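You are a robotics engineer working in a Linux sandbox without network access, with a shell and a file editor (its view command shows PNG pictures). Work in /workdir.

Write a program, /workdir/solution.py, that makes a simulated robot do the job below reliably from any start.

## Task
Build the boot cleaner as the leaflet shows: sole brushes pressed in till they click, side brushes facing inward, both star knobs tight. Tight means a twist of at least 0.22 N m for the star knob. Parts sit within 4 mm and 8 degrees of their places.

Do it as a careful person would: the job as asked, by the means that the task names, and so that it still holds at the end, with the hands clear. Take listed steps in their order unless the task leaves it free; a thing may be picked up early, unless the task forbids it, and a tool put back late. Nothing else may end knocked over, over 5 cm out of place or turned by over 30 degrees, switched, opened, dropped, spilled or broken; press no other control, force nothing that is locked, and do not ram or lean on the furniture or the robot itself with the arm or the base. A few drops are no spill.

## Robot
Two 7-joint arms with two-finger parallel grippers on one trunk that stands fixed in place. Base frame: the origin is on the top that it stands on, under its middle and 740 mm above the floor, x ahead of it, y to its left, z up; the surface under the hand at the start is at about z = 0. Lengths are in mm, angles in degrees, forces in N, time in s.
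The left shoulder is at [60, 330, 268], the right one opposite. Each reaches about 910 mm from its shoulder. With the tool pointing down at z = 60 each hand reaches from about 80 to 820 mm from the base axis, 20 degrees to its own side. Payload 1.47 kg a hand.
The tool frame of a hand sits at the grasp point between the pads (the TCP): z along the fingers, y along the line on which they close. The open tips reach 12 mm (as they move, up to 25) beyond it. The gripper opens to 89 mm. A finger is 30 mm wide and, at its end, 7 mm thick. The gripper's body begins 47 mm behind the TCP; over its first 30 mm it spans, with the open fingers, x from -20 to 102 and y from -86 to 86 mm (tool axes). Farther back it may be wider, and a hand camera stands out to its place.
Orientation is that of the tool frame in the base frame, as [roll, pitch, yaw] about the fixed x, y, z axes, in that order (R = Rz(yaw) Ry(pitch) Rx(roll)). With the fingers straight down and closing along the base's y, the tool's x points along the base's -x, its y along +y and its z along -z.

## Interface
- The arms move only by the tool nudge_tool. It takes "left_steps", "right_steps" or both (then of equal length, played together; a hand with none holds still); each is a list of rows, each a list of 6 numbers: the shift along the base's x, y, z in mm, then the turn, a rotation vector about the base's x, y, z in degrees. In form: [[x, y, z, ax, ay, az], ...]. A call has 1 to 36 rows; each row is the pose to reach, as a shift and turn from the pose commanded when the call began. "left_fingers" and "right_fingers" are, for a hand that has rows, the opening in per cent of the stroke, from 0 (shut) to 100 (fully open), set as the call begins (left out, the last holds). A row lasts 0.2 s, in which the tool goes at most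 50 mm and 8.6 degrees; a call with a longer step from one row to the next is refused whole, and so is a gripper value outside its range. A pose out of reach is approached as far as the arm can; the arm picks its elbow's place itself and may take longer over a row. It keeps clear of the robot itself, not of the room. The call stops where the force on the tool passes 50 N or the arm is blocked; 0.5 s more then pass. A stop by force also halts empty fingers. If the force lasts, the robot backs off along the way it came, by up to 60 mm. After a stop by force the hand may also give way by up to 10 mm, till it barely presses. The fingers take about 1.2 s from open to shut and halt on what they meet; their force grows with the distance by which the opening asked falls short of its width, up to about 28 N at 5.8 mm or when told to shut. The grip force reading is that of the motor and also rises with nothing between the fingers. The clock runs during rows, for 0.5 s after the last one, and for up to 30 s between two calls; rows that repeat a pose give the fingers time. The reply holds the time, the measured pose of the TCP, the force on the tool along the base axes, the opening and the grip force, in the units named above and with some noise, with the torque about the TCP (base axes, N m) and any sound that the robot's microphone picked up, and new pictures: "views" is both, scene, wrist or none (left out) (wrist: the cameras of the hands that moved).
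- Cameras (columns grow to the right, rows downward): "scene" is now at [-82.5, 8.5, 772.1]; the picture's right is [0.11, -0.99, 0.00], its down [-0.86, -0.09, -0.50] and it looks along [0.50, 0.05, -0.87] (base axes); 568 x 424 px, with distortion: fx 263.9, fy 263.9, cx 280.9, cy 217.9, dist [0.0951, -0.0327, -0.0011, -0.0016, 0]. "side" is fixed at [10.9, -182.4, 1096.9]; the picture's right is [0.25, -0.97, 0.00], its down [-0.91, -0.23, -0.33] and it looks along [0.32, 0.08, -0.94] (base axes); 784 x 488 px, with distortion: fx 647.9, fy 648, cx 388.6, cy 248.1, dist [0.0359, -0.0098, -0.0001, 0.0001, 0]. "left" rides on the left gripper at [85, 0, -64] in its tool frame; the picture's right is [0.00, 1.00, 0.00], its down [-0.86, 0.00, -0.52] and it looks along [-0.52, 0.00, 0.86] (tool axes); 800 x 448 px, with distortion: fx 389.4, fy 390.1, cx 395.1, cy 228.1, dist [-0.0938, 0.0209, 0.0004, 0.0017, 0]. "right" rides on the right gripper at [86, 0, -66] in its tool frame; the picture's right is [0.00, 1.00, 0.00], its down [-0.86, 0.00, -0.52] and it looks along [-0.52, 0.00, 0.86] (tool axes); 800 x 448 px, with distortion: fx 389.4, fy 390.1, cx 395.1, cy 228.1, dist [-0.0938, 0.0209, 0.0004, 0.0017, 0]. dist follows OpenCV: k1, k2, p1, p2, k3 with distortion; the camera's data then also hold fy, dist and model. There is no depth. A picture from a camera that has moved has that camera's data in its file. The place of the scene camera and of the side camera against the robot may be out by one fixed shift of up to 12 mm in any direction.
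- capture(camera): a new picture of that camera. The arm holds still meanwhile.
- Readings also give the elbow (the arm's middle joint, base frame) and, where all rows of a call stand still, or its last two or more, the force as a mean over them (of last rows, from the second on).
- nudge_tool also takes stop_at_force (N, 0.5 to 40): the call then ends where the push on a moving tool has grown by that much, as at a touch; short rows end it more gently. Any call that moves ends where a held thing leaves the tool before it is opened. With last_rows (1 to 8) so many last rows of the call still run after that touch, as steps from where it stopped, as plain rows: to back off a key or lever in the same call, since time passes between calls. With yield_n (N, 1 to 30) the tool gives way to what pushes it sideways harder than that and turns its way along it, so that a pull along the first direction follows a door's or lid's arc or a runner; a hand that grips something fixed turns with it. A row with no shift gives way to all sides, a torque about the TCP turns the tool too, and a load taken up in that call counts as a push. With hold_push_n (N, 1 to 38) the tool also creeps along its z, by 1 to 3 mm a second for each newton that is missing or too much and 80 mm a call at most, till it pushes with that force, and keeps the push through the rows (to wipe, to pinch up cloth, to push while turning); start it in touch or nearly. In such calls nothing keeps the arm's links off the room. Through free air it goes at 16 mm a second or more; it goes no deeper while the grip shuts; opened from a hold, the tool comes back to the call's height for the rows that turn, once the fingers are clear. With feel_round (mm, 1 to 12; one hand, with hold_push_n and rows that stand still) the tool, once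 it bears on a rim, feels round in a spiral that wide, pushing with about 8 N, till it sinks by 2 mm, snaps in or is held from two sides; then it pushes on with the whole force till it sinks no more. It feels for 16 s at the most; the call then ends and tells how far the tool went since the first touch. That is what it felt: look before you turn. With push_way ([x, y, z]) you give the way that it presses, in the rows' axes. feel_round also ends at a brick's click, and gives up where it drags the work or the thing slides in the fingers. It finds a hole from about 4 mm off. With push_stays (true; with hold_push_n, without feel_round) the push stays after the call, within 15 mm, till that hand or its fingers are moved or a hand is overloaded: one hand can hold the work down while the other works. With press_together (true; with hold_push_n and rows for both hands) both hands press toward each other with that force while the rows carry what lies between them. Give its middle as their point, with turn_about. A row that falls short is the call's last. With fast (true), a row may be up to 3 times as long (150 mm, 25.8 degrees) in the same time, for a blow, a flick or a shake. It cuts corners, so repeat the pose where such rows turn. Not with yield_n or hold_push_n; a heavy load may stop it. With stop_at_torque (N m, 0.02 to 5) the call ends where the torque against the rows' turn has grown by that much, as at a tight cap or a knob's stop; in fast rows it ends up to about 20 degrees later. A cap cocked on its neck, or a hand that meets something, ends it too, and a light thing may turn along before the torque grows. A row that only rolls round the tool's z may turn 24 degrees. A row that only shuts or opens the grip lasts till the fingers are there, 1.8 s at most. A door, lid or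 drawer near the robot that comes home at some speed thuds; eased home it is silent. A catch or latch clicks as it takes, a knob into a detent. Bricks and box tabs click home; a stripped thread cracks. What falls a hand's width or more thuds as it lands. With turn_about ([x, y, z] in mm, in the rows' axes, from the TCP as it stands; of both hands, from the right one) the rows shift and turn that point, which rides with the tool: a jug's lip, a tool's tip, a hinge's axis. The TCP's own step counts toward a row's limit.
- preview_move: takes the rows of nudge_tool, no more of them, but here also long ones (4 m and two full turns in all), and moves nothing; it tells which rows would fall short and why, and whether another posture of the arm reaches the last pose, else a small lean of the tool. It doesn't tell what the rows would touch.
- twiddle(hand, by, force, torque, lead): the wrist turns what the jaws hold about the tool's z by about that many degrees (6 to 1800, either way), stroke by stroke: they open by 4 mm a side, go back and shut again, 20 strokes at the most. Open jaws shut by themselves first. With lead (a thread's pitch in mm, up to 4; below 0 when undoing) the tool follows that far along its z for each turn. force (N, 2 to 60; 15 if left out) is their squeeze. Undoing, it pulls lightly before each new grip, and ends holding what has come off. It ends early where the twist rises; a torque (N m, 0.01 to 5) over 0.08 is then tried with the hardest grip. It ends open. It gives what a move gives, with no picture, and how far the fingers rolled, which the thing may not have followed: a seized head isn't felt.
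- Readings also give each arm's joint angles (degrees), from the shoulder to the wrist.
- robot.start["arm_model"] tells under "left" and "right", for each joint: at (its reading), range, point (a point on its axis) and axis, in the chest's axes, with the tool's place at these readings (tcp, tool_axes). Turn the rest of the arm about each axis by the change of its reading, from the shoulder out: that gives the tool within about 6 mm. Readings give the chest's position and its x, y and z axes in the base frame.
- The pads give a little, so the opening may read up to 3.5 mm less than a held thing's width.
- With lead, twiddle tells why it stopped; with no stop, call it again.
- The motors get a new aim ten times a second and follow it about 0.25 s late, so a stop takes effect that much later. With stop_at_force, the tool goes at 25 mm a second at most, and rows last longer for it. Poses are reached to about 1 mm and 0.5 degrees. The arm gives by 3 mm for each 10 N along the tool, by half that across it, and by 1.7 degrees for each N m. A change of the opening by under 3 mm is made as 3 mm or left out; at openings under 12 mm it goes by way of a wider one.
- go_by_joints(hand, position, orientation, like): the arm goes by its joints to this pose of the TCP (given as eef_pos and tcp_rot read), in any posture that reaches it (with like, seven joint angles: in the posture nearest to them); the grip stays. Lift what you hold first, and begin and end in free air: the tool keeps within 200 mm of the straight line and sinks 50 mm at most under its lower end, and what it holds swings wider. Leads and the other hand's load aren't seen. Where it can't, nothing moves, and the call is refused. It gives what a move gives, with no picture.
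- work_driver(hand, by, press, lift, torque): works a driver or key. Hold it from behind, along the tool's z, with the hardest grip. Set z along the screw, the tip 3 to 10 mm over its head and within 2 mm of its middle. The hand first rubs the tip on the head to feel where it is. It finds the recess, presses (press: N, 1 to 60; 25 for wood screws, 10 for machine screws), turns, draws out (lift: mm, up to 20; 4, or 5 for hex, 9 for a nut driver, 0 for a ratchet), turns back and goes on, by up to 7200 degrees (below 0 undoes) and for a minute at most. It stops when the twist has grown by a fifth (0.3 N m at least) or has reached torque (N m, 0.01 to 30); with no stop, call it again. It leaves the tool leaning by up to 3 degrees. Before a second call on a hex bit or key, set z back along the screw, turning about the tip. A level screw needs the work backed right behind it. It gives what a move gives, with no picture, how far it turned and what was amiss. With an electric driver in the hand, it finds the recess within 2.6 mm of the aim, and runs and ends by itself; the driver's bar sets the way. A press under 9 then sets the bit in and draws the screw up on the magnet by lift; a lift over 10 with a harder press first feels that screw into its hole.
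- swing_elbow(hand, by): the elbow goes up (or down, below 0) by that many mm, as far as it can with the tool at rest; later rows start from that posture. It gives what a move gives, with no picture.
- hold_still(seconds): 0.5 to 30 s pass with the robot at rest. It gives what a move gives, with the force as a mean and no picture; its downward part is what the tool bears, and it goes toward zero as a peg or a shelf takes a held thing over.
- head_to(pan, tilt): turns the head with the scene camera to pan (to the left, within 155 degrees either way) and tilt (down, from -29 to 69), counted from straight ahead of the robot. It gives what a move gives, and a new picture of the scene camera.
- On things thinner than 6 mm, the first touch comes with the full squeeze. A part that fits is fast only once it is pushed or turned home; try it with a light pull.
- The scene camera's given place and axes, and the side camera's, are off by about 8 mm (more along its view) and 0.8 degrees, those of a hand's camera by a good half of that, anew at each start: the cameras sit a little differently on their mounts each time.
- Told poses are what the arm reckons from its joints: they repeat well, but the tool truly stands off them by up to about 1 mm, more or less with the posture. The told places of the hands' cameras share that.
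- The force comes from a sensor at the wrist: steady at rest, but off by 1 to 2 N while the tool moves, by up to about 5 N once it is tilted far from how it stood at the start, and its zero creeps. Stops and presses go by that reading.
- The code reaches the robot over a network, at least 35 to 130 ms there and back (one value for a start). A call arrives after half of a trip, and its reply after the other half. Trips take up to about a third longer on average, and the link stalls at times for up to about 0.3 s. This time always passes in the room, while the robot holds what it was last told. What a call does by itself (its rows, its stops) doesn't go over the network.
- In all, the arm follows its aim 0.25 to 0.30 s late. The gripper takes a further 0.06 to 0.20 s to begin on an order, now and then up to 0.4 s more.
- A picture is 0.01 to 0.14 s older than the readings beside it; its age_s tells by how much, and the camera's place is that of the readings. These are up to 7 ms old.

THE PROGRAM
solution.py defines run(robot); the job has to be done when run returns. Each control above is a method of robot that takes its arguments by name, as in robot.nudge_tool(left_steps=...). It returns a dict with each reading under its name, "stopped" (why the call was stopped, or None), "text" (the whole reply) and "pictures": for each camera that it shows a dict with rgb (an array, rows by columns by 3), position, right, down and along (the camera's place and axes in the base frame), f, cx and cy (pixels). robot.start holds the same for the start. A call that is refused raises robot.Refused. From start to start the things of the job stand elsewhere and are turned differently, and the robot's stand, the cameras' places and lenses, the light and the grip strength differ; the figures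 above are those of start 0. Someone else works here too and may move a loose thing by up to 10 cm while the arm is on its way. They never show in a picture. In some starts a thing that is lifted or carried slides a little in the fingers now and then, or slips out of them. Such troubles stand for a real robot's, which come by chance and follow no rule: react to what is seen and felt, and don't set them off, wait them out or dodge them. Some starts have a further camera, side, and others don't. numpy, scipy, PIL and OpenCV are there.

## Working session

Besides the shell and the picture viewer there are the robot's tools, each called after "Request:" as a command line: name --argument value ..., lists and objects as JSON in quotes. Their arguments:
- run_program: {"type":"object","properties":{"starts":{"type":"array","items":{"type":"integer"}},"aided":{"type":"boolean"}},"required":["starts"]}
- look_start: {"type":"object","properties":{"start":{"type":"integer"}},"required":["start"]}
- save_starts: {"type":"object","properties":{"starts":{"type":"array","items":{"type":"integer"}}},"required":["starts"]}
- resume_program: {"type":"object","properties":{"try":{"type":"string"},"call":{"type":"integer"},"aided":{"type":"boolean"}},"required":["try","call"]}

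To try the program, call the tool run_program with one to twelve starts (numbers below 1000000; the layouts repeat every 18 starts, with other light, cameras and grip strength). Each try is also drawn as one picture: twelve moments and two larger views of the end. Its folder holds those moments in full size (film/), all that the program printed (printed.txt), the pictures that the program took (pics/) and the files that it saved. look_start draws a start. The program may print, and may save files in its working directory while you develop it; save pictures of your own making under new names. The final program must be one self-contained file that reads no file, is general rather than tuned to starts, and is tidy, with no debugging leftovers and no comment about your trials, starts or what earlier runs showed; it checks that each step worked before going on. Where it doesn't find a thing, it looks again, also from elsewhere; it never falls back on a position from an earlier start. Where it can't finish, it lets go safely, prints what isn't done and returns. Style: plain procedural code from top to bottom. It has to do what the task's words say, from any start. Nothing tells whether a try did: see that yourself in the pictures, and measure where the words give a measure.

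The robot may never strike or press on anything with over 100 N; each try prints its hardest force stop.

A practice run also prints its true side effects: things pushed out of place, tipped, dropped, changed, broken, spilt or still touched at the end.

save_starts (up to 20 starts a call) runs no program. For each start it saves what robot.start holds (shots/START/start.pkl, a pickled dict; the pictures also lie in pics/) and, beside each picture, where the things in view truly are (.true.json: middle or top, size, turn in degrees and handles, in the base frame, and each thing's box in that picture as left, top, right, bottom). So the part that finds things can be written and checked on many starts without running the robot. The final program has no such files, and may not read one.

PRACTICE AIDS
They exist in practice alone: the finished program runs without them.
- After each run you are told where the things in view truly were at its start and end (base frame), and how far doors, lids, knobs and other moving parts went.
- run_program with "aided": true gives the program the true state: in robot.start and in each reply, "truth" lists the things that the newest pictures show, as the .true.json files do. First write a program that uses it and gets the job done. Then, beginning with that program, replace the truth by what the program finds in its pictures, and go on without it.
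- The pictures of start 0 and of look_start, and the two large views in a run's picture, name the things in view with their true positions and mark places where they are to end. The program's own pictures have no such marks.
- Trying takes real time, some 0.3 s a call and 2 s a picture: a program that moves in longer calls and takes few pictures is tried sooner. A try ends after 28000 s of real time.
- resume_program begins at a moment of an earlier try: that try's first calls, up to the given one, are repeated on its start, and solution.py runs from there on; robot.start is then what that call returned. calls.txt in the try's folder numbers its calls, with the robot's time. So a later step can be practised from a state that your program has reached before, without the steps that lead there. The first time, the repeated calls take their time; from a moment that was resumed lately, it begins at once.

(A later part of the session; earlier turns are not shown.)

```bash
cd /workdir; wc -l src/*.py dev_tail.py; cat src/a_head.py src/b_arm.py src/b_shapes.py
```

```text
   83 src/a_head.py
  102 src/b_arm.py
  125 src/b_shapes.py
   83 src/c_view.py
  145 src/d_find.py
  156 src/e_plan.py
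  171 src/f_see.py
  174 src/g_steps.py
   55 dev_tail.py
 1094 total
"""Builds the boot cleaner in the leaflet's order, with both hands and their cameras.

Poses are 4 x 4 matrices; lengths are in mm and angles in degrees. A part's own frame lies in the
middle of its underside, with x along its length and z up. The foot's frame lies on the table
between its two rods, with x pointing away from the slots of the mud bar.
"""
import itertools
from types import SimpleNamespace

import cv2
import numpy as np
from scipy.optimize import least_squares
from scipy.spatial.transform import Rotation

HANDS = {"left": 1, "right": -1}  # the side of the trunk that each arm stands on
FULL_OPENING = 88.8
FLIP = np.diag([1.0, -1.0, -1.0, 1.0])  # from an upright frame to a tool that points down


class Trouble(Exception):
    """A step didn't work."""


class Lost(Trouble):
    """A part isn't where it should be, and has to be looked for."""


# ---------------------------------------------------------------- poses

def pose(x=0.0, y=0.0, z=0.0, yaw=0.0, pitch=0.0, roll=0.0):
    out = np.eye(4)
    out[:3, :3] = Rotation.from_euler("xyz", [roll, pitch, yaw], degrees=True).as_matrix()
    out[:3, 3] = x, y, z
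    return out


def shift_and_turn(six):
    """The pose that a shift and a rotation vector stand for."""
    out = np.eye(4)
    out[:3, :3] = cv2.Rodrigues(np.radians(np.asarray(six[3:], float)))[0]
    out[:3, 3] = six[:3]
    return out


def difference(start, end):
    """The shift and the rotation vector, in the base's axes, that lead from one pose to another."""
    turn = Rotation.from_matrix(end[:3, :3] @ start[:3, :3].T).as_rotvec(degrees=True)
    return np.concatenate([end[:3, 3] - start[:3, 3], turn])


def apart(one, other):
    """The distance and the angle between two poses."""
    return np.linalg.norm(difference(one, other).reshape(2, 3), axis=1)


def inv(frame):
    return np.linalg.inv(frame)


def carry(frame, points):
    return np.asarray(points, float) @ frame[:3, :3].T + frame[:3, 3]


def yaw_of(frame):
    return np.degrees(np.arctan2(frame[1, 0], frame[0, 0]))


def wrap(angle):
    return (angle + 180.0) % 360.0 - 180.0


def raised(frame, by):
    return pose(z=by) @ frame


def at_height(frame, z):
    return raised(frame, z - frame[2, 3])


def tip_length(opening):
    """How far the finger tips reach beyond the TCP; the fingers swing on links of 55 mm."""
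    return np.sqrt(55.0 ** 2 - (opening / 2 - 8.9) ** 2) - 30.0


# ---------------------------------------------------------------- the arms

def tool_pose(w, hand):
    roll, pitch, yaw = w.reply[hand + "_tcp_rot"]
    return pose(*w.reply[hand + "_eef_pos"], yaw, pitch, roll)


def joints(w, hand):
    return np.array(w.reply[hand + "_joint angles"], float)


def opening(w, hand):
    return w.reply[hand + "_opening"]


def forward(w, hand, angles):
    """The tool's pose and the places of the seven joints at these joint angles."""
    arm = w.robot.start["arm_model"][hand]
    frame, places = pose(*w.robot.start["chest position"]), []
    for point, axis, turn in zip(arm["point"], arm["axis"], np.subtract(angles, arm["at"])):
        places.append(carry(frame, point))
        step = shift_and_turn([0, 0, 0, *np.multiply(axis, turn)])
        step[:3, 3] = point - step[:3, :3] @ point
        frame = frame @ step
    tool = np.eye(4)
    tool[:3, :3], tool[:3, 3] = np.transpose(arm["tool_axes"]), arm["tcp"]
    return frame @ tool, np.array(places)


def posture(w, hand, goal, swivel=0.0):
    """Joint angles with the elbow up that bring the tool to the goal, or None.

    The swivel is the forearm's roll. Rolled over, the wrist stands beyond the hand, which lets
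    the hand come close to its own shoulder.
    """
    arm = w.robot.start["arm_model"][hand]
    out = goal[:2, 3] - arm["point"][0][:2]
    bearing = np.degrees(np.arctan2(out[1], out[0]))
    sense = np.sign(arm["axis"][0][2])
    reach = np.linalg.norm(out) + (140 if swivel else 0)
    guess = [sense * bearing, reach / 5 - 90, 0, 190 - reach / 6, -50 if swivel else 60,
             wrap(sense * (bearing - yaw_of(goal)) - swivel)]

    def miss(six):
        error = difference(forward(w, hand, np.insert(six, 4, swivel))[0], goal)
        return np.append(error * [1, 1, 1, 3, 3, 3], 0.005 * six[2])

    found = least_squares(miss, guess, method="lm", max_nfev=200)
    angles = np.insert(found.x, 4, swivel)
    angles[6] = wrap(angles[6])
    low, high = np.transpose(arm["range"])
    fits = np.linalg.norm(found.fun) < 1 and np.all((angles > low + 4) & (angles < high - 4))
    return angles if fits else None


def take_reply(w, hand, reply, aim=None):
    """Keeps a reply, and the pose that the hand is now commanded to."""
    w.reply = reply
    measured = tool_pose(w, hand)
    reached = aim is not None and not reply["stopped"] and np.all(apart(aim, measured) < [2.5, 1.5])
    w.aim[hand] = aim if reached else measured
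    w.clicked |= "snap" in reply["text"] or "click" in reply["text"]
    if w.held and hand == w.hand and opening(w, hand) < PARTS[w.held.kind].width - 3.5:
        raise Lost(f"the {w.held.kind} slipped out of the fingers")
    return reached


def rows_to(w, hand, goal, step):
    way = difference(w.aim[hand], goal)
    length, angle = apart(w.aim[hand], goal)
    count = max(1, int(np.ceil(max(length / step, angle / 8))))
    return [(way * (i + 1) / count).tolist() for i in range(count)]


def move(w, hand, goal, step=40.0, width=None, **options):
    """Goes straight to the goal, by at most `step` mm a row. Tells whether it got there."""
    if width is not None:
        options[hand + "_fingers"] = float(np.clip(100 * width / FULL_OPENING, 0, 100))
    while True:
        rows = rows_to(w, hand, goal, step)
        last = len(rows) <= 36
        aim = goal if last else pose(*rows[35][:3]) @ w.aim[hand]
        if not last:
            aim[:3, :3] = shift_and_turn(rows[35])[:3, :3] @ aim[:3, :3]
        reached = take_reply(w, hand, w.robot.nudge_tool(**{hand + "_steps": rows[:36]}, **options), aim)
        if last or not reached:
            return reached


def in_reach(w, hand, goal):
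    """Whether the arm can go straight to the goal without meeting the robot or a joint's end."""
    return "fall short" not in w.robot.preview_move(**{hand + "_steps": rows_to(w, hand, goal, 20)[:36]})["text"]


def swing(w, hand, goal, angles):
    """Goes by the joints to the goal, in the posture given."""
    turn = Rotation.from_matrix(goal[:3, :3]).as_euler("xyz", degrees=True)
    reply = w.robot.go_by_joints(hand=hand, position=goal[:3, 3].tolist(), orientation=turn.tolist(),
                                 like=angles.tolist())
    return take_reply(w, hand, reply, goal)

# ---------------------------------------------------------------- shapes

def box(x0, x1, y0, y1, z0, z1, crisp=True):
    """A block. One that isn't crisp, like a bed of bristles, hides things but has no edges to fit."""
    return SimpleNamespace(low=np.array([x0, min(y0, y1), z0], float), round=False, crisp=crisp,
                           high=np.array([x1, max(y0, y1), z1], float))


def peg(x, y, radius, z0, z1, crisp=True, lobes=0.0):
    """An upright cylinder, with six lobes if they are given a height. A flat one is the rim of a hole."""
    solid = box(x - radius, x + radius, y - radius, y + radius, z0, z1, crisp)
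    solid.round, solid.lobes = True, lobes
    return solid


ROD, ROD_TOP, PLATE_TOP = 108.0, 109.0, 12.0
PLATE = box(-97.5, 84.6, -134.6, 134.6, 0, 9.8)  # its top edges are rounded, so they show lower
FOOT = [PLATE, box(71.2, 76.7, -74.5, 74.5, 12.3, 18.7), box(-76.7, -71.2, -74.5, 74.5, 12.3, 18.7)]
for s in (-1, 1):
    FOOT += [box(-59.5, 59.5, y0 * s, y1 * s, 12.3, 18.7) for y0, y1 in ((22.2, 33.7), (78.2, 91.6), (124.3, 130.6))]
    FOOT += [box(-97, -91.5, 78.3 * s, 97.6 * s, 12.3, 39.8), box(-83.4, -77.8, 78.3 * s, 97.6 * s, 12.3, 39.8),
             box(-91.5, -83.4, 91.2 * s, 97.6 * s, 12.3, 39.8), peg(0, ROD * s, 3.8, 12.3, ROD_TOP)]
SHAPES = {
    "foot": FOOT,
    "sole brush": [box(-70, 70, -21, 21, 0, 18), box(-66, 66, -17, 17, 18, 38, False)],
    "mud bar": [box(-90, 90, -3, 3, 0, 45)],
    "side brush": [box(-70, 70, -15, 15, 0, 85), peg(0, 0, 5, 85, 85), box(-66, 66, 15, 41, 33, 70, False)],
    "rain cover": [box(-70, 70, -19, 19, 13, 15), peg(0, 0, 4.7, 15, 15), box(-70, 70, -19, 19, 0, 13, False)],
    "star knob": [peg(0, 0, 16.2, 12.5, 23.5, lobes=1.6), peg(0, 0, 9, 0, 12, False)],
    "rest": [box(-60, 60, -20, 20, 0, 18, False)],
    "leaflet": [box(-97 + z * 0.36, 97, -210, 210, z, z + 33, False) for z in range(0, 240, 33)],
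    "head's post": [peg(0, 0, 56, 0, 70, False), peg(0, 0, 44, 70, 420, False)],
    "arm's base": [peg(0, 0, 66, 0, 12, False), peg(0, 0, 50, 0, 160, False), peg(0, 0, 68, 160, 330, False)],
}
HAND = [box(-20, 20, -52, 52, -80, -47), box(-57, 40, -52, 52, -150, -78), box(20, 112, -46, 46, -110, -58),
        peg(0, 0, 48, -300, -150)]


def thing(kind, frame):
    return SimpleNamespace(kind=kind, frame=frame, solids=SHAPES[kind], grip=None, failed=set())


def finger_solids(width):
    """The two fingers at this opening, in the tool's frame."""
    tip = tip_length(width)
    steps = ((8, tip - 12, tip), (16, tip - 50, tip - 11), (25, tip - 62, tip - 50), (48, -60, tip - 62))
    return [box(-15, 15, s * width / 2, s * (width / 2 + thick), z0, z1, False)
            for s in (-1, 1) for thick, z0, z1 in steps]


def corners(solid):
    if not solid.round:
        return np.array(list(itertools.product(*zip(solid.low, solid.high))))
    ring = [(np.cos(angle), np.sin(angle), z) for angle in np.radians(range(0, 360, 30)) for z in (-1, 1)]
    return (solid.low + solid.high) / 2 + (solid.high - solid.low) / 2 * ring


def filling(solids):
    """Points that fill the solids, about 14 mm apart."""
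    points = []
    for solid in solids:
        grid = np.array(list(itertools.product(*(np.linspace(low, high, int((high - low) / 14) + 2)
                                                 for low, high in zip(solid.low, solid.high)))))
        points.append(grid[distances(grid, solid) < 0.1])
    return np.vstack(points)


def distances(points, solid):
    """How far each point lies outside a solid."""
    half = (solid.high - solid.low) / 2
    off = abs(points - solid.low - half)
    if solid.round:
        off[:, 0], off[:, 1] = np.hypot(off[:, 0], off[:, 1]), 0
    return np.linalg.norm(np.maximum(off - half, 0), axis=1) + np.minimum((off - half).max(axis=1), 0)


def room(points, things):
    """The least distance from the points to the things, counted up to 40 mm."""
    least = 40.0
    for other in things:
        local = carry(inv(other.frame), points)
        local = local[np.all(abs(local[:, :2]) < (260 if other.kind in ("foot", "leaflet") else 135), axis=1)]
        least = min([least] + [distances(local, solid).min() for solid in other.solids if len(local)])
    return least


def hidden(points, eye, solids):
    """Which points have a solid between them and the eye."""
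    rays, out = eye - points + 1e-9, np.zeros(len(points), bool)
    for solid in solids:
        margin = 0.05 + solid.round * 0.15 * (solid.high - solid.low) * [1, 1, 0]
        if solid.high[2] > solid.low[2]:
            one, other = (solid.low + margin - points) / rays, (solid.high - margin - points) / rays
            enter, leave = np.minimum(one, other).max(1), np.maximum(one, other).min(1)
            out |= (leave > np.maximum(enter, 0)) & (enter < 1)
    return out


def edges_of(solid, eye):
    """The edges of a solid as pairs of ends; for a round one, those that make its outline from the eye."""
    if not solid.round:
        ends = corners(solid)
        return [(ends[i], ends[i | bit]) for i in range(8) for bit in (1, 2, 4) if not i & bit]
    middle, radius = (solid.low + solid.high)[:2] / 2, (solid.high[0] - solid.low[0]) / 2
    half = 30 if solid.lobes else 12
    angles = np.arctan2(*(eye[:2] - middle)[::-1]) + np.linspace(-0.5, 1.5, 2 * half + 1) * np.pi
    rim = middle + ((radius + solid.lobes * np.cos(6 * angles)) * [np.cos(angles), np.sin(angles)]).T
    top, bottom = (np.insert(rim, 2, z, axis=1) for z in (solid.high[2], solid.low[2]))
    edges = list(zip(top[:-1], top[1:]))
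    if solid.high[2] > solid.low[2]:
        edges += list(zip(bottom[:half], bottom[1:])) + [(bottom[0], top[0]), (bottom[half], top[half])]
    return edges


def edge_points(solids, eye):
    """Points along the crisp edges, about six pixels apart, and the edges' directions there."""
    points, ways = [], []
    for start, end in (edge for solid in solids if solid.crisp for edge in edges_of(solid, eye)):
        sight = start + end - 2 * eye
        count = int(np.linalg.norm(np.cross(end - start, sight)) / (sight @ sight) * 130) + 1
        points.append(start + np.outer((np.arange(count) + 1) / (count + 1), end - start))
        ways.append(np.tile((end - start) / np.linalg.norm(end - start), (count, 1)))
    return np.vstack(points), np.vstack(ways)
```

```bash
cd /workdir; cat src/c_view.py src/d_find.py
```

```text
# ---------------------------------------------------------------- pictures

def make_view(w, hand, picture):
    """A hand camera's picture, with the pose that the robot tells for the camera."""
    told = np.eye(4)
    left, _, right = np.linalg.svd(np.transpose([picture["right"], picture["down"], picture["along"]]))
    told[:3, :3], told[:3, 3] = left @ right, picture["position"]
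    colour = cv2.GaussianBlur(picture["rgb"].astype(np.float32), (0, 0), 0.8) / 255
    view = SimpleNamespace(hand=hand, picture=picture, told=told, colour=colour, tool=tool_pose(w, hand),
                           opening=opening(w, hand), classes=None)
    blank_robot(w, view)
    return view


def eye_of(w, view):
    return view.told @ w.mount[view.hand]


def project(view, eye, points):
    """The pixels of points in the base frame, seen from the camera pose `eye`."""
    picture = view.picture
    seen = (points - eye[:3, 3]) @ eye[:3, :3]
    depth = np.maximum(seen[..., 2], 1.0)
    x, y = seen[..., 0] / depth, seen[..., 1] / depth
    k1, k2, p1, p2, k3 = picture["dist"]
    r2 = np.minimum(x * x + y * y, 2.5)
    bulge = 1 + r2 * (k1 + r2 * (k2 + r2 * k3))
    return np.stack([picture["f"] * (x * bulge + 2 * p1 * x * y + p2 * (r2 + 2 * x * x)) + picture["cx"],
                     picture["fy"] * (y * bulge + 2 * p2 * x * y + p1 * (r2 + 2 * y * y)) + picture["cy"]], -1)


def sample(image, pixels, way=cv2.INTER_LINEAR):
    return cv2.remap(image, pixels.astype(np.float32), None, way)


def blank_out(w, view, frame, solids, margin):
    """Marks the pixels that these solids cover as telling nothing."""
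    eye, covered = eye_of(w, view), np.zeros(view.free.shape, np.uint8)
    for solid in solids:
        ends = carry(frame, corners(solid))
        points = np.vstack([np.linspace(one, other, 7) for one, other in itertools.combinations(ends, 2)])
        points = points[(points - eye[:3, 3]) @ eye[:3, 2] > 15]
        if len(points):
            cv2.fillConvexPoly(covered, cv2.convexHull(project(view, eye, points).astype(np.int32)), 1)
    view.free[cv2.dilate(covered, np.ones((margin, margin), np.uint8)) > 0] = 0


def blank_robot(w, view):
    view.free = np.ones(view.colour.shape[:2], np.float32)
    blank_out(w, view, view.tool, finger_solids(view.opening), 9 if view.hand in w.calibrated else 37)
    for member in w.trunk:
        blank_out(w, view, member.frame, member.solids, 3)


def ramp(value, start, end):
    return np.clip((value - start) / (end - start), 0, 1)


def classes_of(w, view):
    """How well each pixel fits each class, by its colour against the table's. Black and tawny are bristles."""
    if view.classes is None:
        grid = np.moveaxis(np.mgrid[80:700:6, -600:600:6, 0:1][..., 0], 0, -1)
        pixels = project(view, eye_of(w, view), grid)
        logs = np.log(view.colour + 0.04)
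        table = sample(logs, pixels)[sample(view.free, pixels) > 0.99]
        tint = table @ [-0.5, 1, -0.5]
        table = np.median(table[tint < np.percentile(tint, 25) + 0.04], axis=0)
        r, g, b = np.moveaxis(logs - table, -1, 0)
        light, warmth, tint = (r + g + b) / 3, r - b, g - (r + b) / 2
        white = ramp(light, 0.15, 0.3) * ramp(logs[..., 0] - logs[..., 2], 0.16, 0.08)
        red = ramp(tint, -0.12, -0.25)
        wood = ramp(warmth + 0.6 * light, 0.12, 0.3) * ramp(warmth, -0.2, -0.1) * (1 - red) * (1 - white)
        green = ramp(tint, 0.03, 0.08) * ramp(g - r, 0.05, 0.15) * (1 - wood)
        dark = ramp(light, -0.35, -1.2) * (1 - green)
        metal = np.maximum(white, ramp(warmth, -0.05, -0.14) * (1 - green) * (1 - dark) * (1 - wood))
        tuft = np.ones((2 * int(2600 / max(view.told[2, 3], 150)) + 1,) * 2, np.uint8)
        rough = cv2.morphologyEx(light, cv2.MORPH_CLOSE, tuft) - cv2.morphologyEx(light, cv2.MORPH_OPEN, tuft)
        black = cv2.morphologyEx(dark * ramp(warmth, 0.7, 0.45) * (1 - red), cv2.MORPH_CLOSE, tuft)
        tawny = cv2.morphologyEx(ramp(warmth, 0.3, 0.6) * (1 - red), cv2.MORPH_CLOSE, tuft) * ramp(rough, 0.15, 0.45)
        view.classes = dict(green=green, red=red, wood=wood, metal=metal, dark=dark, black=black, tawny=tawny)
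    return view.classes


# ---------------------------------------------------------------- finding things

# What each thing looks like from above. A cue is a class of colour at a height: it fills the first
# rectangles (x0, x1, y0, y1) and is missing from the second ones.
CUES = {
    "foot": [("green", 10, [(-95, 82, -132, 132)],
              [(-116, -102, -135, 135), (89, 103, -135, 135), (-98, 85, 139, 153), (-98, 85, -153, -139)])],
    "leaflet": [("metal", 5, [(-95, -50, -205, 205)], [(-130, -100, -210, 210)]),
                ("metal", 25, [(-95, -65, 150, 205)], [(-95, -65, 214, 250)]),
                ("metal", 25, [(-95, -65, -205, -150)], [(-95, -65, -250, -214)])],
    "sole brush": [("black", 28, [(-62, 62, -14, 14)], [(-70, 70, 25, 33), (-70, 70, -33, -25)]),
                   ("black", 28, [(-64, -46, -14, 14)], [(-86, -74, -16, 16)]),
                   ("black", 28, [(46, 64, -14, 14)], [(74, 86, -16, 16)])],
    "mud bar": [("metal", 51, [(-88, 88, -2, 2)], [(-88, 88, 6, 12), (-88, 88, -12, -6)]),
                ("metal", 51, [(-88, -70, -2, 2), (70, 88, -2, 2)], [(-108, -94, -2, 2), (94, 108, -2, 2)]),
                ("wood", 12, [(-56, 56, 7, 17), (-56, 56, -17, -7)], [(-56, 56, 26, 34), (-56, 56, -34, -26)])],
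    "side brush": [("wood", 85, [(-68, 68, -13, 13)], [(-70, 70, -40, -20), (-90, -74, -15, 15), (74, 90, -15, 15)]),
                   ("wood", 85, [(-14, -7, -10, 10), (7, 14, -10, 10), (-7, 7, 7, 12), (-7, 7, -12, -7)], [(-2, 2, -2, 2)]),
                   ("tawny", 62, [(-60, 60, 22, 38)], [(-60, 60, 50, 58), (-60, 60, -34, -18)])],
    "rain cover": [("metal", 15, [(-68, 68, -17, 17)], [(-70, 70, 23, 31), (-70, 70, -31, -23)]),
                   ("metal", 15, [(-68, -54, -17, 17), (54, 68, -17, 17)], [(-84, -74, -19, 19), (74, 84, -19, 19)]),
                   ("dark", 15, [(-2, 2, -2, 2)], [(-14, -7, -10, 10), (7, 14, -10, 10)])],
    "star knob": [("red", 20, [(-11, 11, -11, 11)],
                   [(-28, -21, -20, 20), (21, 28, -20, 20), (-20, 20, 21, 28), (-20, 20, -28, -21)])],
}
TABLE = (20, 720, -660, 660)


def top_view(w, views, name, height, xs, ys):
    """A class of colour on a level plane, as the mean over the pictures; undecided where none shows it."""
    grid = np.stack(np.meshgrid(xs, ys, [height], indexing="ij"), -1)[:, :, 0]
    total = weights = np.zeros(grid.shape[:2])
    for view in views:
        eye = eye_of(w, view)
        pixels = project(view, eye, grid)
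        weight = sample(view.free, pixels) * (eye[2, 3] / np.linalg.norm(grid - eye[:3, 3], axis=2)) ** 8
        total, weights = total + weight * sample(classes_of(w, view)[name], pixels), weights + weight
    return ((total + 0.0008) / (weights + 0.002)).astype(np.float32)


def stencil(inside, outside, yaw, cell):
    """The kernel that takes the mean over some rectangles less the mean over others."""
    half = int(max(np.hypot(max(-x0, x1), max(-y0, y1)) for x0, x1, y0, y1 in inside + outside) / cell) + 2
    grid = np.moveaxis(np.mgrid[-half:half + 1, -half:half + 1], 0, -1) * cell @ pose(yaw=yaw)[:2, :2]
    x, y = grid[..., 0], grid[..., 1]
    inner, outer = (sum(ramp(np.min([x - x0, x1 - x, y - y0, y1 - y], axis=0), -cell / 2, cell / 2)
                        for x0, x1, y0, y1 in rectangles) for rectangles in (inside, outside))
    return (inner / inner.sum() - outer / outer.sum()).astype(np.float32)


def find(w, views, kind, count=1, area=TABLE):
    """The likeliest places of a kind of thing within an area of the table, as (likeness, frame)."""
    cell = 5.0 if kind in ("foot", "leaflet") else 2.0
    rim = 50 * cell
    xs, ys = np.arange(area[0] - rim, area[1] + rim, cell), np.arange(area[2] - rim, area[3] + rim, cell)
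    maps = [top_view(w, views, name, height, xs, ys) for name, height, _, _ in CUES[kind]]
    best, best_yaw = np.zeros((2, len(xs), len(ys)))
    span = {"star knob": 1, "side brush": 360, "leaflet": 360}.get(kind, 180)
    for yaw in np.arange(0, span, 2 if kind == "mud bar" else 4):
        cues = [cv2.filter2D(image, -1, stencil(inside, outside, yaw, cell))
                for image, (_, _, inside, outside) in zip(maps, CUES[kind])]
        likeness = (np.mean(cues, axis=0) + np.min(cues, axis=0)) / 2
        best_yaw[likeness > best] = yaw
        best = np.maximum(best, likeness)
    x, y = np.meshgrid(xs, ys, indexing="ij")
    best[(x < area[0]) | (x > area[1]) | (y < area[2]) | (y > area[3])] = 0
    found = []
    for _ in range(count):
        at = np.unravel_index(best.argmax(), best.shape)
        frame = pose(x[at], y[at], 6 * (kind == "mud bar"), best_yaw[at])
        found.append((best[at], frame))
        along, across = np.moveaxis((np.stack([x - x[at], y - y[at]], -1)) @ frame[:2, :2], -1, 0)
        best[(abs(along) < (32 if kind == "star knob" else 120)) & (abs(across) < 36)] = 0
    return found


def find_edges(image, pixels, normals, reach):
    """How far along its normal the nearest strong edge lies from each pixel, and how strong it is."""
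    steps = np.arange(-reach - 1, reach + 1.1, 0.5)
    lines = pixels[:, None] + steps[:, None] * normals[:, None]
    beside = normals[:, None, ::-1] * [1.5, -1.5]
    profile = sum(sample(image, lines + k * beside, cv2.INTER_CUBIC) for k in (-1, 0, 1)) / 3
    slope = np.linalg.norm(np.atleast_3d(profile[:, 2:] - profile[:, :-2]), axis=2)
    before, here, after = slope[:, :-2], slope[:, 1:-1], slope[:, 2:]
    peaks = here * (here >= before) * (here >= after)
    at = np.arange(len(pixels)), np.argmax(peaks * np.exp(-0.5 * (steps[2:-2] / reach) ** 2), axis=1)
    shift = 0.25 * (before - after)[at] / ((before - 2 * here + after)[at] - 1e-9)
    level = np.atleast_3d(profile[:, 2:-2]).mean(axis=2)[at]
    return steps[2:-2][at[1]] + np.clip(shift, -0.25, 0.25), peaks[at] / (abs(level) + 0.04)


def match_edges(view, eye, frame, solids, others, reach, image):
    """Pairs the visible edge points of solids with edges in a picture."""
    local_eye = carry(inv(frame), eye[:3, 3])
    points, ways = edge_points(solids, local_eye)
    placed = carry(frame, points)
    pixels = project(view, eye, placed)
    shown = ~hidden(points, local_eye, solids) & (sample(view.free, pixels[None])[0] > 0.99)
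    shown &= np.all((pixels > 3) & (pixels < np.subtract(view.free.shape[::-1], 4)), axis=1)
    for other in others:
        back = inv(other.frame)
        shown &= ~hidden(carry(back, placed), carry(back, eye[:3, 3]), other.solids)
    points, pixels = points[shown], pixels[shown]
    normals = (project(view, eye, carry(frame, points + 0.1 * ways[shown])) - pixels)[:, ::-1] * [1, -1]
    normals /= np.linalg.norm(normals, axis=1, keepdims=True) + 1e-9
    offsets, strength = find_edges(image, pixels, normals, reach) if shown.any() else np.zeros((2, 0))
    kept = strength > 0.025
    return points[kept], (pixels + offsets[:, None] * normals)[kept], normals[kept], len(points)


def fit(w, views, frame, solids, slack, reaches=(6, 4, 3, 2), others=(), name=None, calibrate=False):
    """Lays the edges of solids on the edges in pictures.

    The slack tells how far the frame may shift and turn along its own axes. With a name, only the
    outline of that class of colour counts. With calibrate, the seat of the camera on its hand is
    fitted too. Gives the frame, and the share of the visible edge points that lie on an edge.
    """
    hand, share = views[0].hand, 0.0
    slack = np.concatenate([slack, np.multiply([8, 8, 12, 1, 1, 1], calibrate)])
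    mounts, guess = dict(w.mount), np.zeros(np.count_nonzero(slack))

    def unpack(values):
        change = np.zeros(12)
        change[slack > 0] = values * slack[slack > 0]
        eyes = [view.told @ mounts[view.hand] @ shift_and_turn(change[6:]) for view in views]
        return frame @ shift_and_turn(change[:6]), eyes

    def misses(values):
        placed, eyes = unpack(values)
        return np.concatenate([np.sum((project(view, eye, carry(placed, points)) - pixels) * normals, axis=1)
                               for view, eye, (points, pixels, normals, _) in zip(views, eyes, matches)] + [values])

    for reach in reaches:
        placed, eyes = unpack(guess)
        matches = [match_edges(view, eye, placed, solids, others, reach,
                               classes_of(w, view)[name] if name else view.colour) for view, eye in zip(views, eyes)]
        result = least_squares(misses, guess, loss="cauchy", f_scale=max(0.6, reach / 3), max_nfev=12)
        guess = result.x
        share = np.sum(abs(result.fun[:-len(guess)]) < 1.2) / max(sum(match[3] for match in matches), 30)
    placed, eyes = unpack(guess)
    if calibrate:
        w.mount[hand] = inv(views[0].told) @ eyes[0]
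    return placed, share
```

```bash
cd /workdir; cat src/e_plan.py src/f_see.py
```

```text
# ---------------------------------------------------------------- planning

# The parts in the leaflet's order. width: between the pads; tips: height of the finger tips over the
# part's underside; offset: of the grip along the part; release: the opening to let go with; entry and
# bottom: heights of the underside where the part first meets its seat and where it comes to rest.
PARTS = {
    "sole brush": SimpleNamespace(width=42, tips=11, offset=32, release=48, entry=20, bottom=13.3,
                                  seats=[pose(0, y) for y in (0, -56, 56)]),
    "mud bar": SimpleNamespace(width=6, tips=28, offset=0, release=14, entry=40, bottom=PLATE_TOP,
                               seats=[pose(-87.5, 0, 0, 90)]),
    "side brush": SimpleNamespace(width=30, tips=72, offset=0, release=50, entry=ROD_TOP, bottom=PLATE_TOP,
                                  seats=[pose(0, -ROD), pose(0, ROD, 0, 180)]),
    "rain cover": SimpleNamespace(width=38, tips=3, offset=0, release=56, entry=97, bottom=85,
                                  seats=[pose(0, -ROD), pose(0, ROD)]),
    "star knob": SimpleNamespace(width=35.5, tips=11, offset=0, release=52, entry=ROD_TOP, bottom=107,
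                                 seats=[pose(0, -ROD), pose(0, ROD)]),
}
HOVER = 110.0  # how far back from its grip the hand looks at a part


def seated(w, kind=None):
    """The parts that are built in, at their places in the base frame."""
    return [thing(its_kind, w.foot.frame @ place) for its_kind, place in w.built if kind in (None, its_kind)]


def free_seats(w, kind):
    taken = [place for its_kind, place in w.built if its_kind == kind]
    seats = [seat for seat in PARTS[kind].seats if all(apart(seat, at_height(place, 0))[0] > 20 for place in taken)]
    return seats[:1] if kind == "sole brush" and not taken else seats


def surroundings(w, but=None):
    """All that stands about, apart from the foot and what is built onto it."""
    return [other for other in w.loose if other is not but] + list(w.fixed.values()) + w.trunk


def hand_points(width, held=None):
    """Points that fill the hand and the part that it holds, in the tool's frame."""
    points = filling(HAND + finger_solids(width))
    return points if held is None else np.vstack([points, carry(held.grip, filling(held.solids))])


def shoulder(w, hand):
    return np.array(w.robot.start["arm_model"][hand]["point"][0][:2])


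def waypoint(w, hand, tool, height):
    """The pose above this one, and clear of the arm's own shoulder, from which the arm can swing."""
    out = tool[:2, 3] - shoulder(w, hand)
    out *= max(200 / np.linalg.norm(out) - 1, 0)
    return pose(*out, max(height - tool[2, 3], 0)) @ tool


def swivel_for(w, hand, tools):
    """The forearm's roll with which the arm reaches all these poses, and the hand's roll then; or None."""
    other = next(name for name in HANDS if name != hand)
    if min(np.linalg.norm(tool[:2, 3] - shoulder(w, other)) for tool in tools) < 220:
        return None
    for swivels in ((0,), (168, -168)):
        choice = []
        for swivel in swivels:
            postures = [posture(w, hand, tool, swivel) for tool in tools + [waypoint(w, hand, tools[-1], 260)]]
            if all(angles is not None and abs(angles[6]) < 165 for angles in postures):
                choice.append((swivel, postures[0][6]))
        if choice:
            return min(choice, key=lambda pair: abs(pair[1]))
    return None


def turns_of(kind):
    return {"star knob": range(0, 360, 30), "side brush": (0,)}.get(kind, (0, 180))


def choose_seat(w, hand, part, grip):
    """The free seat that suits this hand and grip best, as (place on the foot, swivel); or None."""
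    kind = part.kind
    choice, points = [], hand_points(PARTS[kind].release)
    for seat, turn in itertools.product(free_seats(w, kind), turns_of(kind)):
        place = seat @ pose(z=PARTS[kind].bottom, yaw=turn)
        tool = w.foot.frame @ place @ inv(grip)
        space = room(carry(tool, points), surroundings(w, part))
        found = swivel_for(w, hand, [tool]) if space > 5 else None
        if found:
            roll = abs(found[1] - (80 if kind == "star knob" else 0))
            far = np.linalg.norm(tool[:2, 3] - shoulder(w, hand))
            choice.append((abs(found[0]) + roll / 10 + far / 20 - min(space, 25), place, found[0]))
    return min(choice, key=lambda entry: entry[0])[1:] if choice else None


def choose_spot(w, hand, part):
    """A free spot on the table where this hand can put its part down and take it anew, as (frame, swivel)."""
    others = surroundings(w, part) + [w.foot]
    ys = [other.frame[1, 3] for other in others]
    outline = filling([box(-80, 80, -50, 50, 0, 10)])
    choice = []
    for x, y in itertools.product(range(180, 600, 25), np.arange(min(ys), max(ys), 25)):
        out = (x, y) - shoulder(w, hand)
        for turn in (0, 60, -60) if 270 < np.linalg.norm(out) < 560 else ():
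            facing = pose(x, y, 0, np.degrees(np.arctan2(out[1], out[0])) + turn)
            frame = facing @ pose(yaw=180 * (part.grip[0, 0] < 0))
            choice.append((apart(frame, part.frame)[0] / 20 + abs(turn) / 20 - room(carry(frame, outline), others), frame))
    for _, frame in sorted(choice, key=lambda entry: entry[0]):
        tool = frame @ inv(part.grip)
        found = room(carry(tool, hand_points(FULL_OPENING, part)), others) > 8 and swivel_for(w, hand, [tool])
        if found:
            return frame, found[0]
    raise Trouble(f"there is no room to put the {part.kind} down")


def grasps_of(kind):
    """The ways to hold a part, as (awkwardness, the tool's pose in the part's frame).

    The upright grip is the one to build with. The others get a part out of a tight corner.
    """
    data = PARTS[kind]
    offsets = {data.offset} | ({-50, -25, 0, 25, 50} if kind not in ("star knob", "mud bar") else set())
    leans = (0,) if kind == "mud bar" else (0, -14, 14, -26, 26)
    for turn, offset, lean in itertools.product(sorted({0, 180, *turns_of(kind)}), sorted(offsets), leans):
        tips = pose(yaw=turn) @ pose(offset, 0, data.tips + 12 * abs(np.sin(np.radians(lean))))
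        awkward = 0 if (offset, lean) == (data.offset, 0) else 100 + abs(lean) / 3 + abs(offset) / 10
        yield awkward, tips @ FLIP @ pose(pitch=lean) @ pose(z=-tip_length(data.width))


def choose_grasp(w, parts):
    """The best way to take one of these parts that hasn't failed yet."""
    choice = []
    for part in parts:
        others = surroundings(w, part) + [w.foot] + seated(w)
        for extra in (24, 10):
            points = hand_points(PARTS[part.kind].width + extra)
            for number, (awkward, grasp) in enumerate(grasps_of(part.kind)):
                tool = part.frame @ grasp
                space = min(room(carry(tool @ pose(z=-back), points), others) for back in (0, HOVER / 2, HOVER))
                for hand in HANDS:
                    out = tool[:2, 3] - shoulder(w, hand)
                    turned = abs(wrap(yaw_of(tool) - np.degrees(np.arctan2(out[1], out[0]))))
                    cost = awkward - extra / 2 - 2 * min(space, 22) + abs(np.linalg.norm(out) - 380) / 20 + turned / 30
                    if space > 2 and (hand, number) not in part.failed:
                        choice.append((cost + 5 * (hand != w.hand), SimpleNamespace(
                            part=part, hand=hand, grasp=grasp, width=PARTS[part.kind].width + extra,
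                            name=(hand, number), awkward=awkward > 0)))
    best, best_cost = None, np.inf
    for cost, plan in sorted(choice, key=lambda entry: entry[0]):
        tool = plan.part.frame @ plan.grasp
        found = cost < best_cost and swivel_for(w, plan.hand, [tool, tool @ pose(z=-HOVER)])
        if found:
            plan.swivel = found[0]
            seat = None if plan.awkward else choose_seat(w, plan.hand, plan.part, inv(plan.grasp))
            cost += 20 * bool(plan.swivel) + (30 * bool(seat[1]) if seat else 100 * (not plan.awkward))
            if cost < best_cost:
                best, best_cost = plan, cost
    if best is None:
        raise Trouble(f"no hand can take the {parts[0].kind}")
    return best


# ---------------------------------------------------------------- getting about and looking

FLAT = (10, 10, 0, 0, 0, 10)  # the slack of a thing that lies on the table
SURVEYS = (  # x, y, yaw and pitch of the left hand; the right hand mirrors them
    ((380, 470, -90, 28), (500, 380, 0, 28), (330, 260, 90, 28), (250, 130, 0, 20), (480, 60, -90, 28)),
    ((260, 560, 60, 24), (520, 480, -60, 28), (560, 200, 70, 30), (280, 340, -20, 14), (330, 40, -70, 24)),
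)


def travel(w, hand, goal, swivel=0.0, width=None):
    """Rises, swings over by the joints and comes down to the goal. Tells whether it got there."""
    held = w.held if hand == w.hand else None
    points = hand_points(max(opening(w, hand), width or 0), held)
    others = surroundings(w, held) + ([w.foot] + seated(w) if w.foot else [])
    hang = points[:, 2].max()
    for floor in (160, 220, 300):
        move(w, hand, waypoint(w, hand, w.aim[hand], floor + hang), width=width)
        end = waypoint(w, hand, goal, floor + hang)
        angles = posture(w, hand, end, swivel)
        if angles is None:
            continue
        path = (forward(w, hand, between)[0] for between in np.linspace(joints(w, hand), angles, 16))
        if min(room(carry(tool, points), others) for tool in path) < (15 if floor < 300 else 0):
            continue
        try:
            swing(w, hand, end, angles)
        except w.robot.Refused:
            continue
        if in_reach(w, hand, goal):
            return move(w, hand, goal, step=25)
    return False


def park(w, hand):
    """Brings a hand to its own side, out of the other's way."""
    side = HANDS[hand]
    goal = pose(220, 770 * side, 400, 70 * side) @ FLIP
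    if apart(w.aim[hand], goal)[0] > 20 and not travel(w, hand, goal):
        raise Trouble(f"the {hand} hand can't get out of the way")


def use(w, hand):
    """Makes this the hand that works, and parks the other one."""
    park(w, next(name for name in HANDS if name != hand))
    w.hand = hand


def look(w):
    w.reply = {**w.reply, **w.robot.capture(camera=w.hand)}
    return make_view(w, w.hand, w.reply["pictures"][w.hand])


def look_round(w, places):
    """Pictures of the table from above, by both hands."""
    views = []
    for hand in sorted(HANDS, key=lambda name: name != w.hand):
        use(w, hand)
        for x, y, yaw, pitch in places:
            goal = pose(x, y * HANDS[hand], 390, yaw * HANDS[hand]) @ FLIP @ pose(pitch=pitch)
            if travel(w, hand, goal, width=0):
                views.append(look(w))
    return views


def best_fit(w, views, starts, solids, slack, reaches=(6, 4, 3, 2), others=()):
    return max((fit(w, views, start, solids, slack, reaches, others) for start in starts), key=lambda found: found[1])


def settle(w, views, kind, frame):
    """Fits a part that lies on the table, from about where it is."""
    turns = {"star knob": (-20, 0, 20), "sole brush": (-3, 0, 3)}.get(kind, (0,))
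    return best_fit(w, views, [frame @ pose(yaw=turn) for turn in turns], SHAPES[kind], FLAT, (8, 5, 3, 2))


def calibrate(w, hand, views):
    """Looks at the foot from several sides, and fits its place together with the camera's seat on the hand."""
    use(w, hand)
    for height, yaw in ((290, -130), (190, -130), (190, -40), (190, 50), (290, 80)):
        goal = pose(*w.foot.frame[:2, 3], height, yaw * HANDS[hand]) @ FLIP @ pose(pitch=10)
        if travel(w, hand, goal, width=0):
            views.append(look(w))
    own = [view for view in views if view.hand == hand]
    frame, _ = fit(w, own, w.foot.frame, [PLATE], FLAT, (30, 15, 8, 5), name="green", calibrate=True)
    frame, _ = best_fit(w, own, [frame, frame @ pose(-13, yaw=180)], FOOT, FLAT, (4, 3))
    w.foot.frame, share = fit(w, own, frame, FOOT, FLAT, (4, 3, 2, 2), calibrate=True)
    if share < 0.55:
        raise Trouble(f"the {hand} hand's pictures of the foot don't agree")
    w.calibrated.add(hand)
    for view in own:
        blank_robot(w, view)


def list_parts(w, views):
    """Finds the loose parts in the pictures. Tells whether none is missing."""
    for view, other in itertools.product(views, seated(w) + [w.fixed["leaflet"]] * ("leaflet" in w.fixed)):
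        blank_out(w, view, other.frame, other.solids, 3)
    w.loose = []
    for kind in PARTS:
        wanted = len(PARTS[kind].seats) - len(seated(w, kind))
        for likeness, frame in find(w, views, kind, wanted) if wanted else ():
            if likeness > 0.45:
                w.loose.append(thing(kind, settle(w, views, kind, frame)[0]))
                if kind == "mud bar":
                    w.fixed["rest"] = thing("rest", at_height(w.loose[-1].frame, 0))
    return len(w.loose) + len(w.built) == sum(len(data.seats) for data in PARTS.values())


def survey(w):
    """Finds the foot, the leaflet and the loose parts; looks again from elsewhere while any is missing."""
    views = []
    for places in SURVEYS:
        views += look_round(w, places)
        likeness, frame = find(w, views, "leaflet")[0]
        if likeness > 0.45:
            w.fixed["leaflet"] = thing("leaflet", frame)
        if w.foot is None:
            likeness, frame = find(w, views, "foot")[0]
            if likeness < 0.6:
                continue
            w.foot = thing("foot", frame)
            for hand in sorted(HANDS, key=lambda name: name != w.hand):
                calibrate(w, hand, views)
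        if list_parts(w, views):
            return
    if w.foot is None:
        raise Trouble("the foot isn't to be seen")


def around(frame, by):
    x, y = frame[:2, 3]
    return x - by, x + by, y - by, y + by


def see_part(w, part):
    """Finds a part again in a picture from above it, and notes where it is now. Tells whether it is there."""
    view = look(w)
    others = [other for other in w.loose + seated(w) if other is not part and other.kind == part.kind]
    found = [frame for likeness, frame in find(w, [view], part.kind, 3, around(part.frame, 130))
             if likeness > 0.5 and all(apart(at_height(frame, 0), at_height(other.frame, 0))[0] > 20 for other in others)]
    if not found:
        return False
    frame, _ = settle(w, [view], part.kind, min(found, key=lambda frame: apart(frame, part.frame)[0]))
    turns = range(0, 360, 60) if part.kind == "star knob" else turns_of(part.kind)
    part.frame = min((frame @ pose(yaw=turn) for turn in turns), key=lambda frame: apart(frame, part.frame)[1])
    if part.kind == "mud bar":
        w.fixed["rest"].frame = at_height(part.frame, 0)
    return True


def see_grip(w, view):
    """Measures how the held part sits between the pads, where it can slide and tip."""
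    part = w.held
    frame = view.tool @ part.grip
    starts = [frame @ pose(x, 0, z) for x, z in ((0, 0), (-4, 0), (4, 0), (0, -4))]
    frame, share = best_fit(w, [view], starts, part.solids, (3, 0.3, 3, 0, 3, 10 * (part.kind == "star knob")), (8, 5, 3, 2))
    if share > 0.4:
        part.grip = inv(view.tool) @ frame
    return share > 0.4


def see_foot(w, view):
    """Measures the foot's place, past what is held and what is built onto it. Tells whether it was there."""
    if w.held:
        blank_out(w, view, view.tool @ w.held.grip, w.held.solids, 15)
    frame, share = fit(w, [view], w.foot.frame, FOOT, (5, 5, 0.5, 0, 0, 3), others=seated(w) + [
        other for other in w.loose if other is not w.held])
    if share > 0.45:
        w.foot.frame = frame
    return share > 0.45
```

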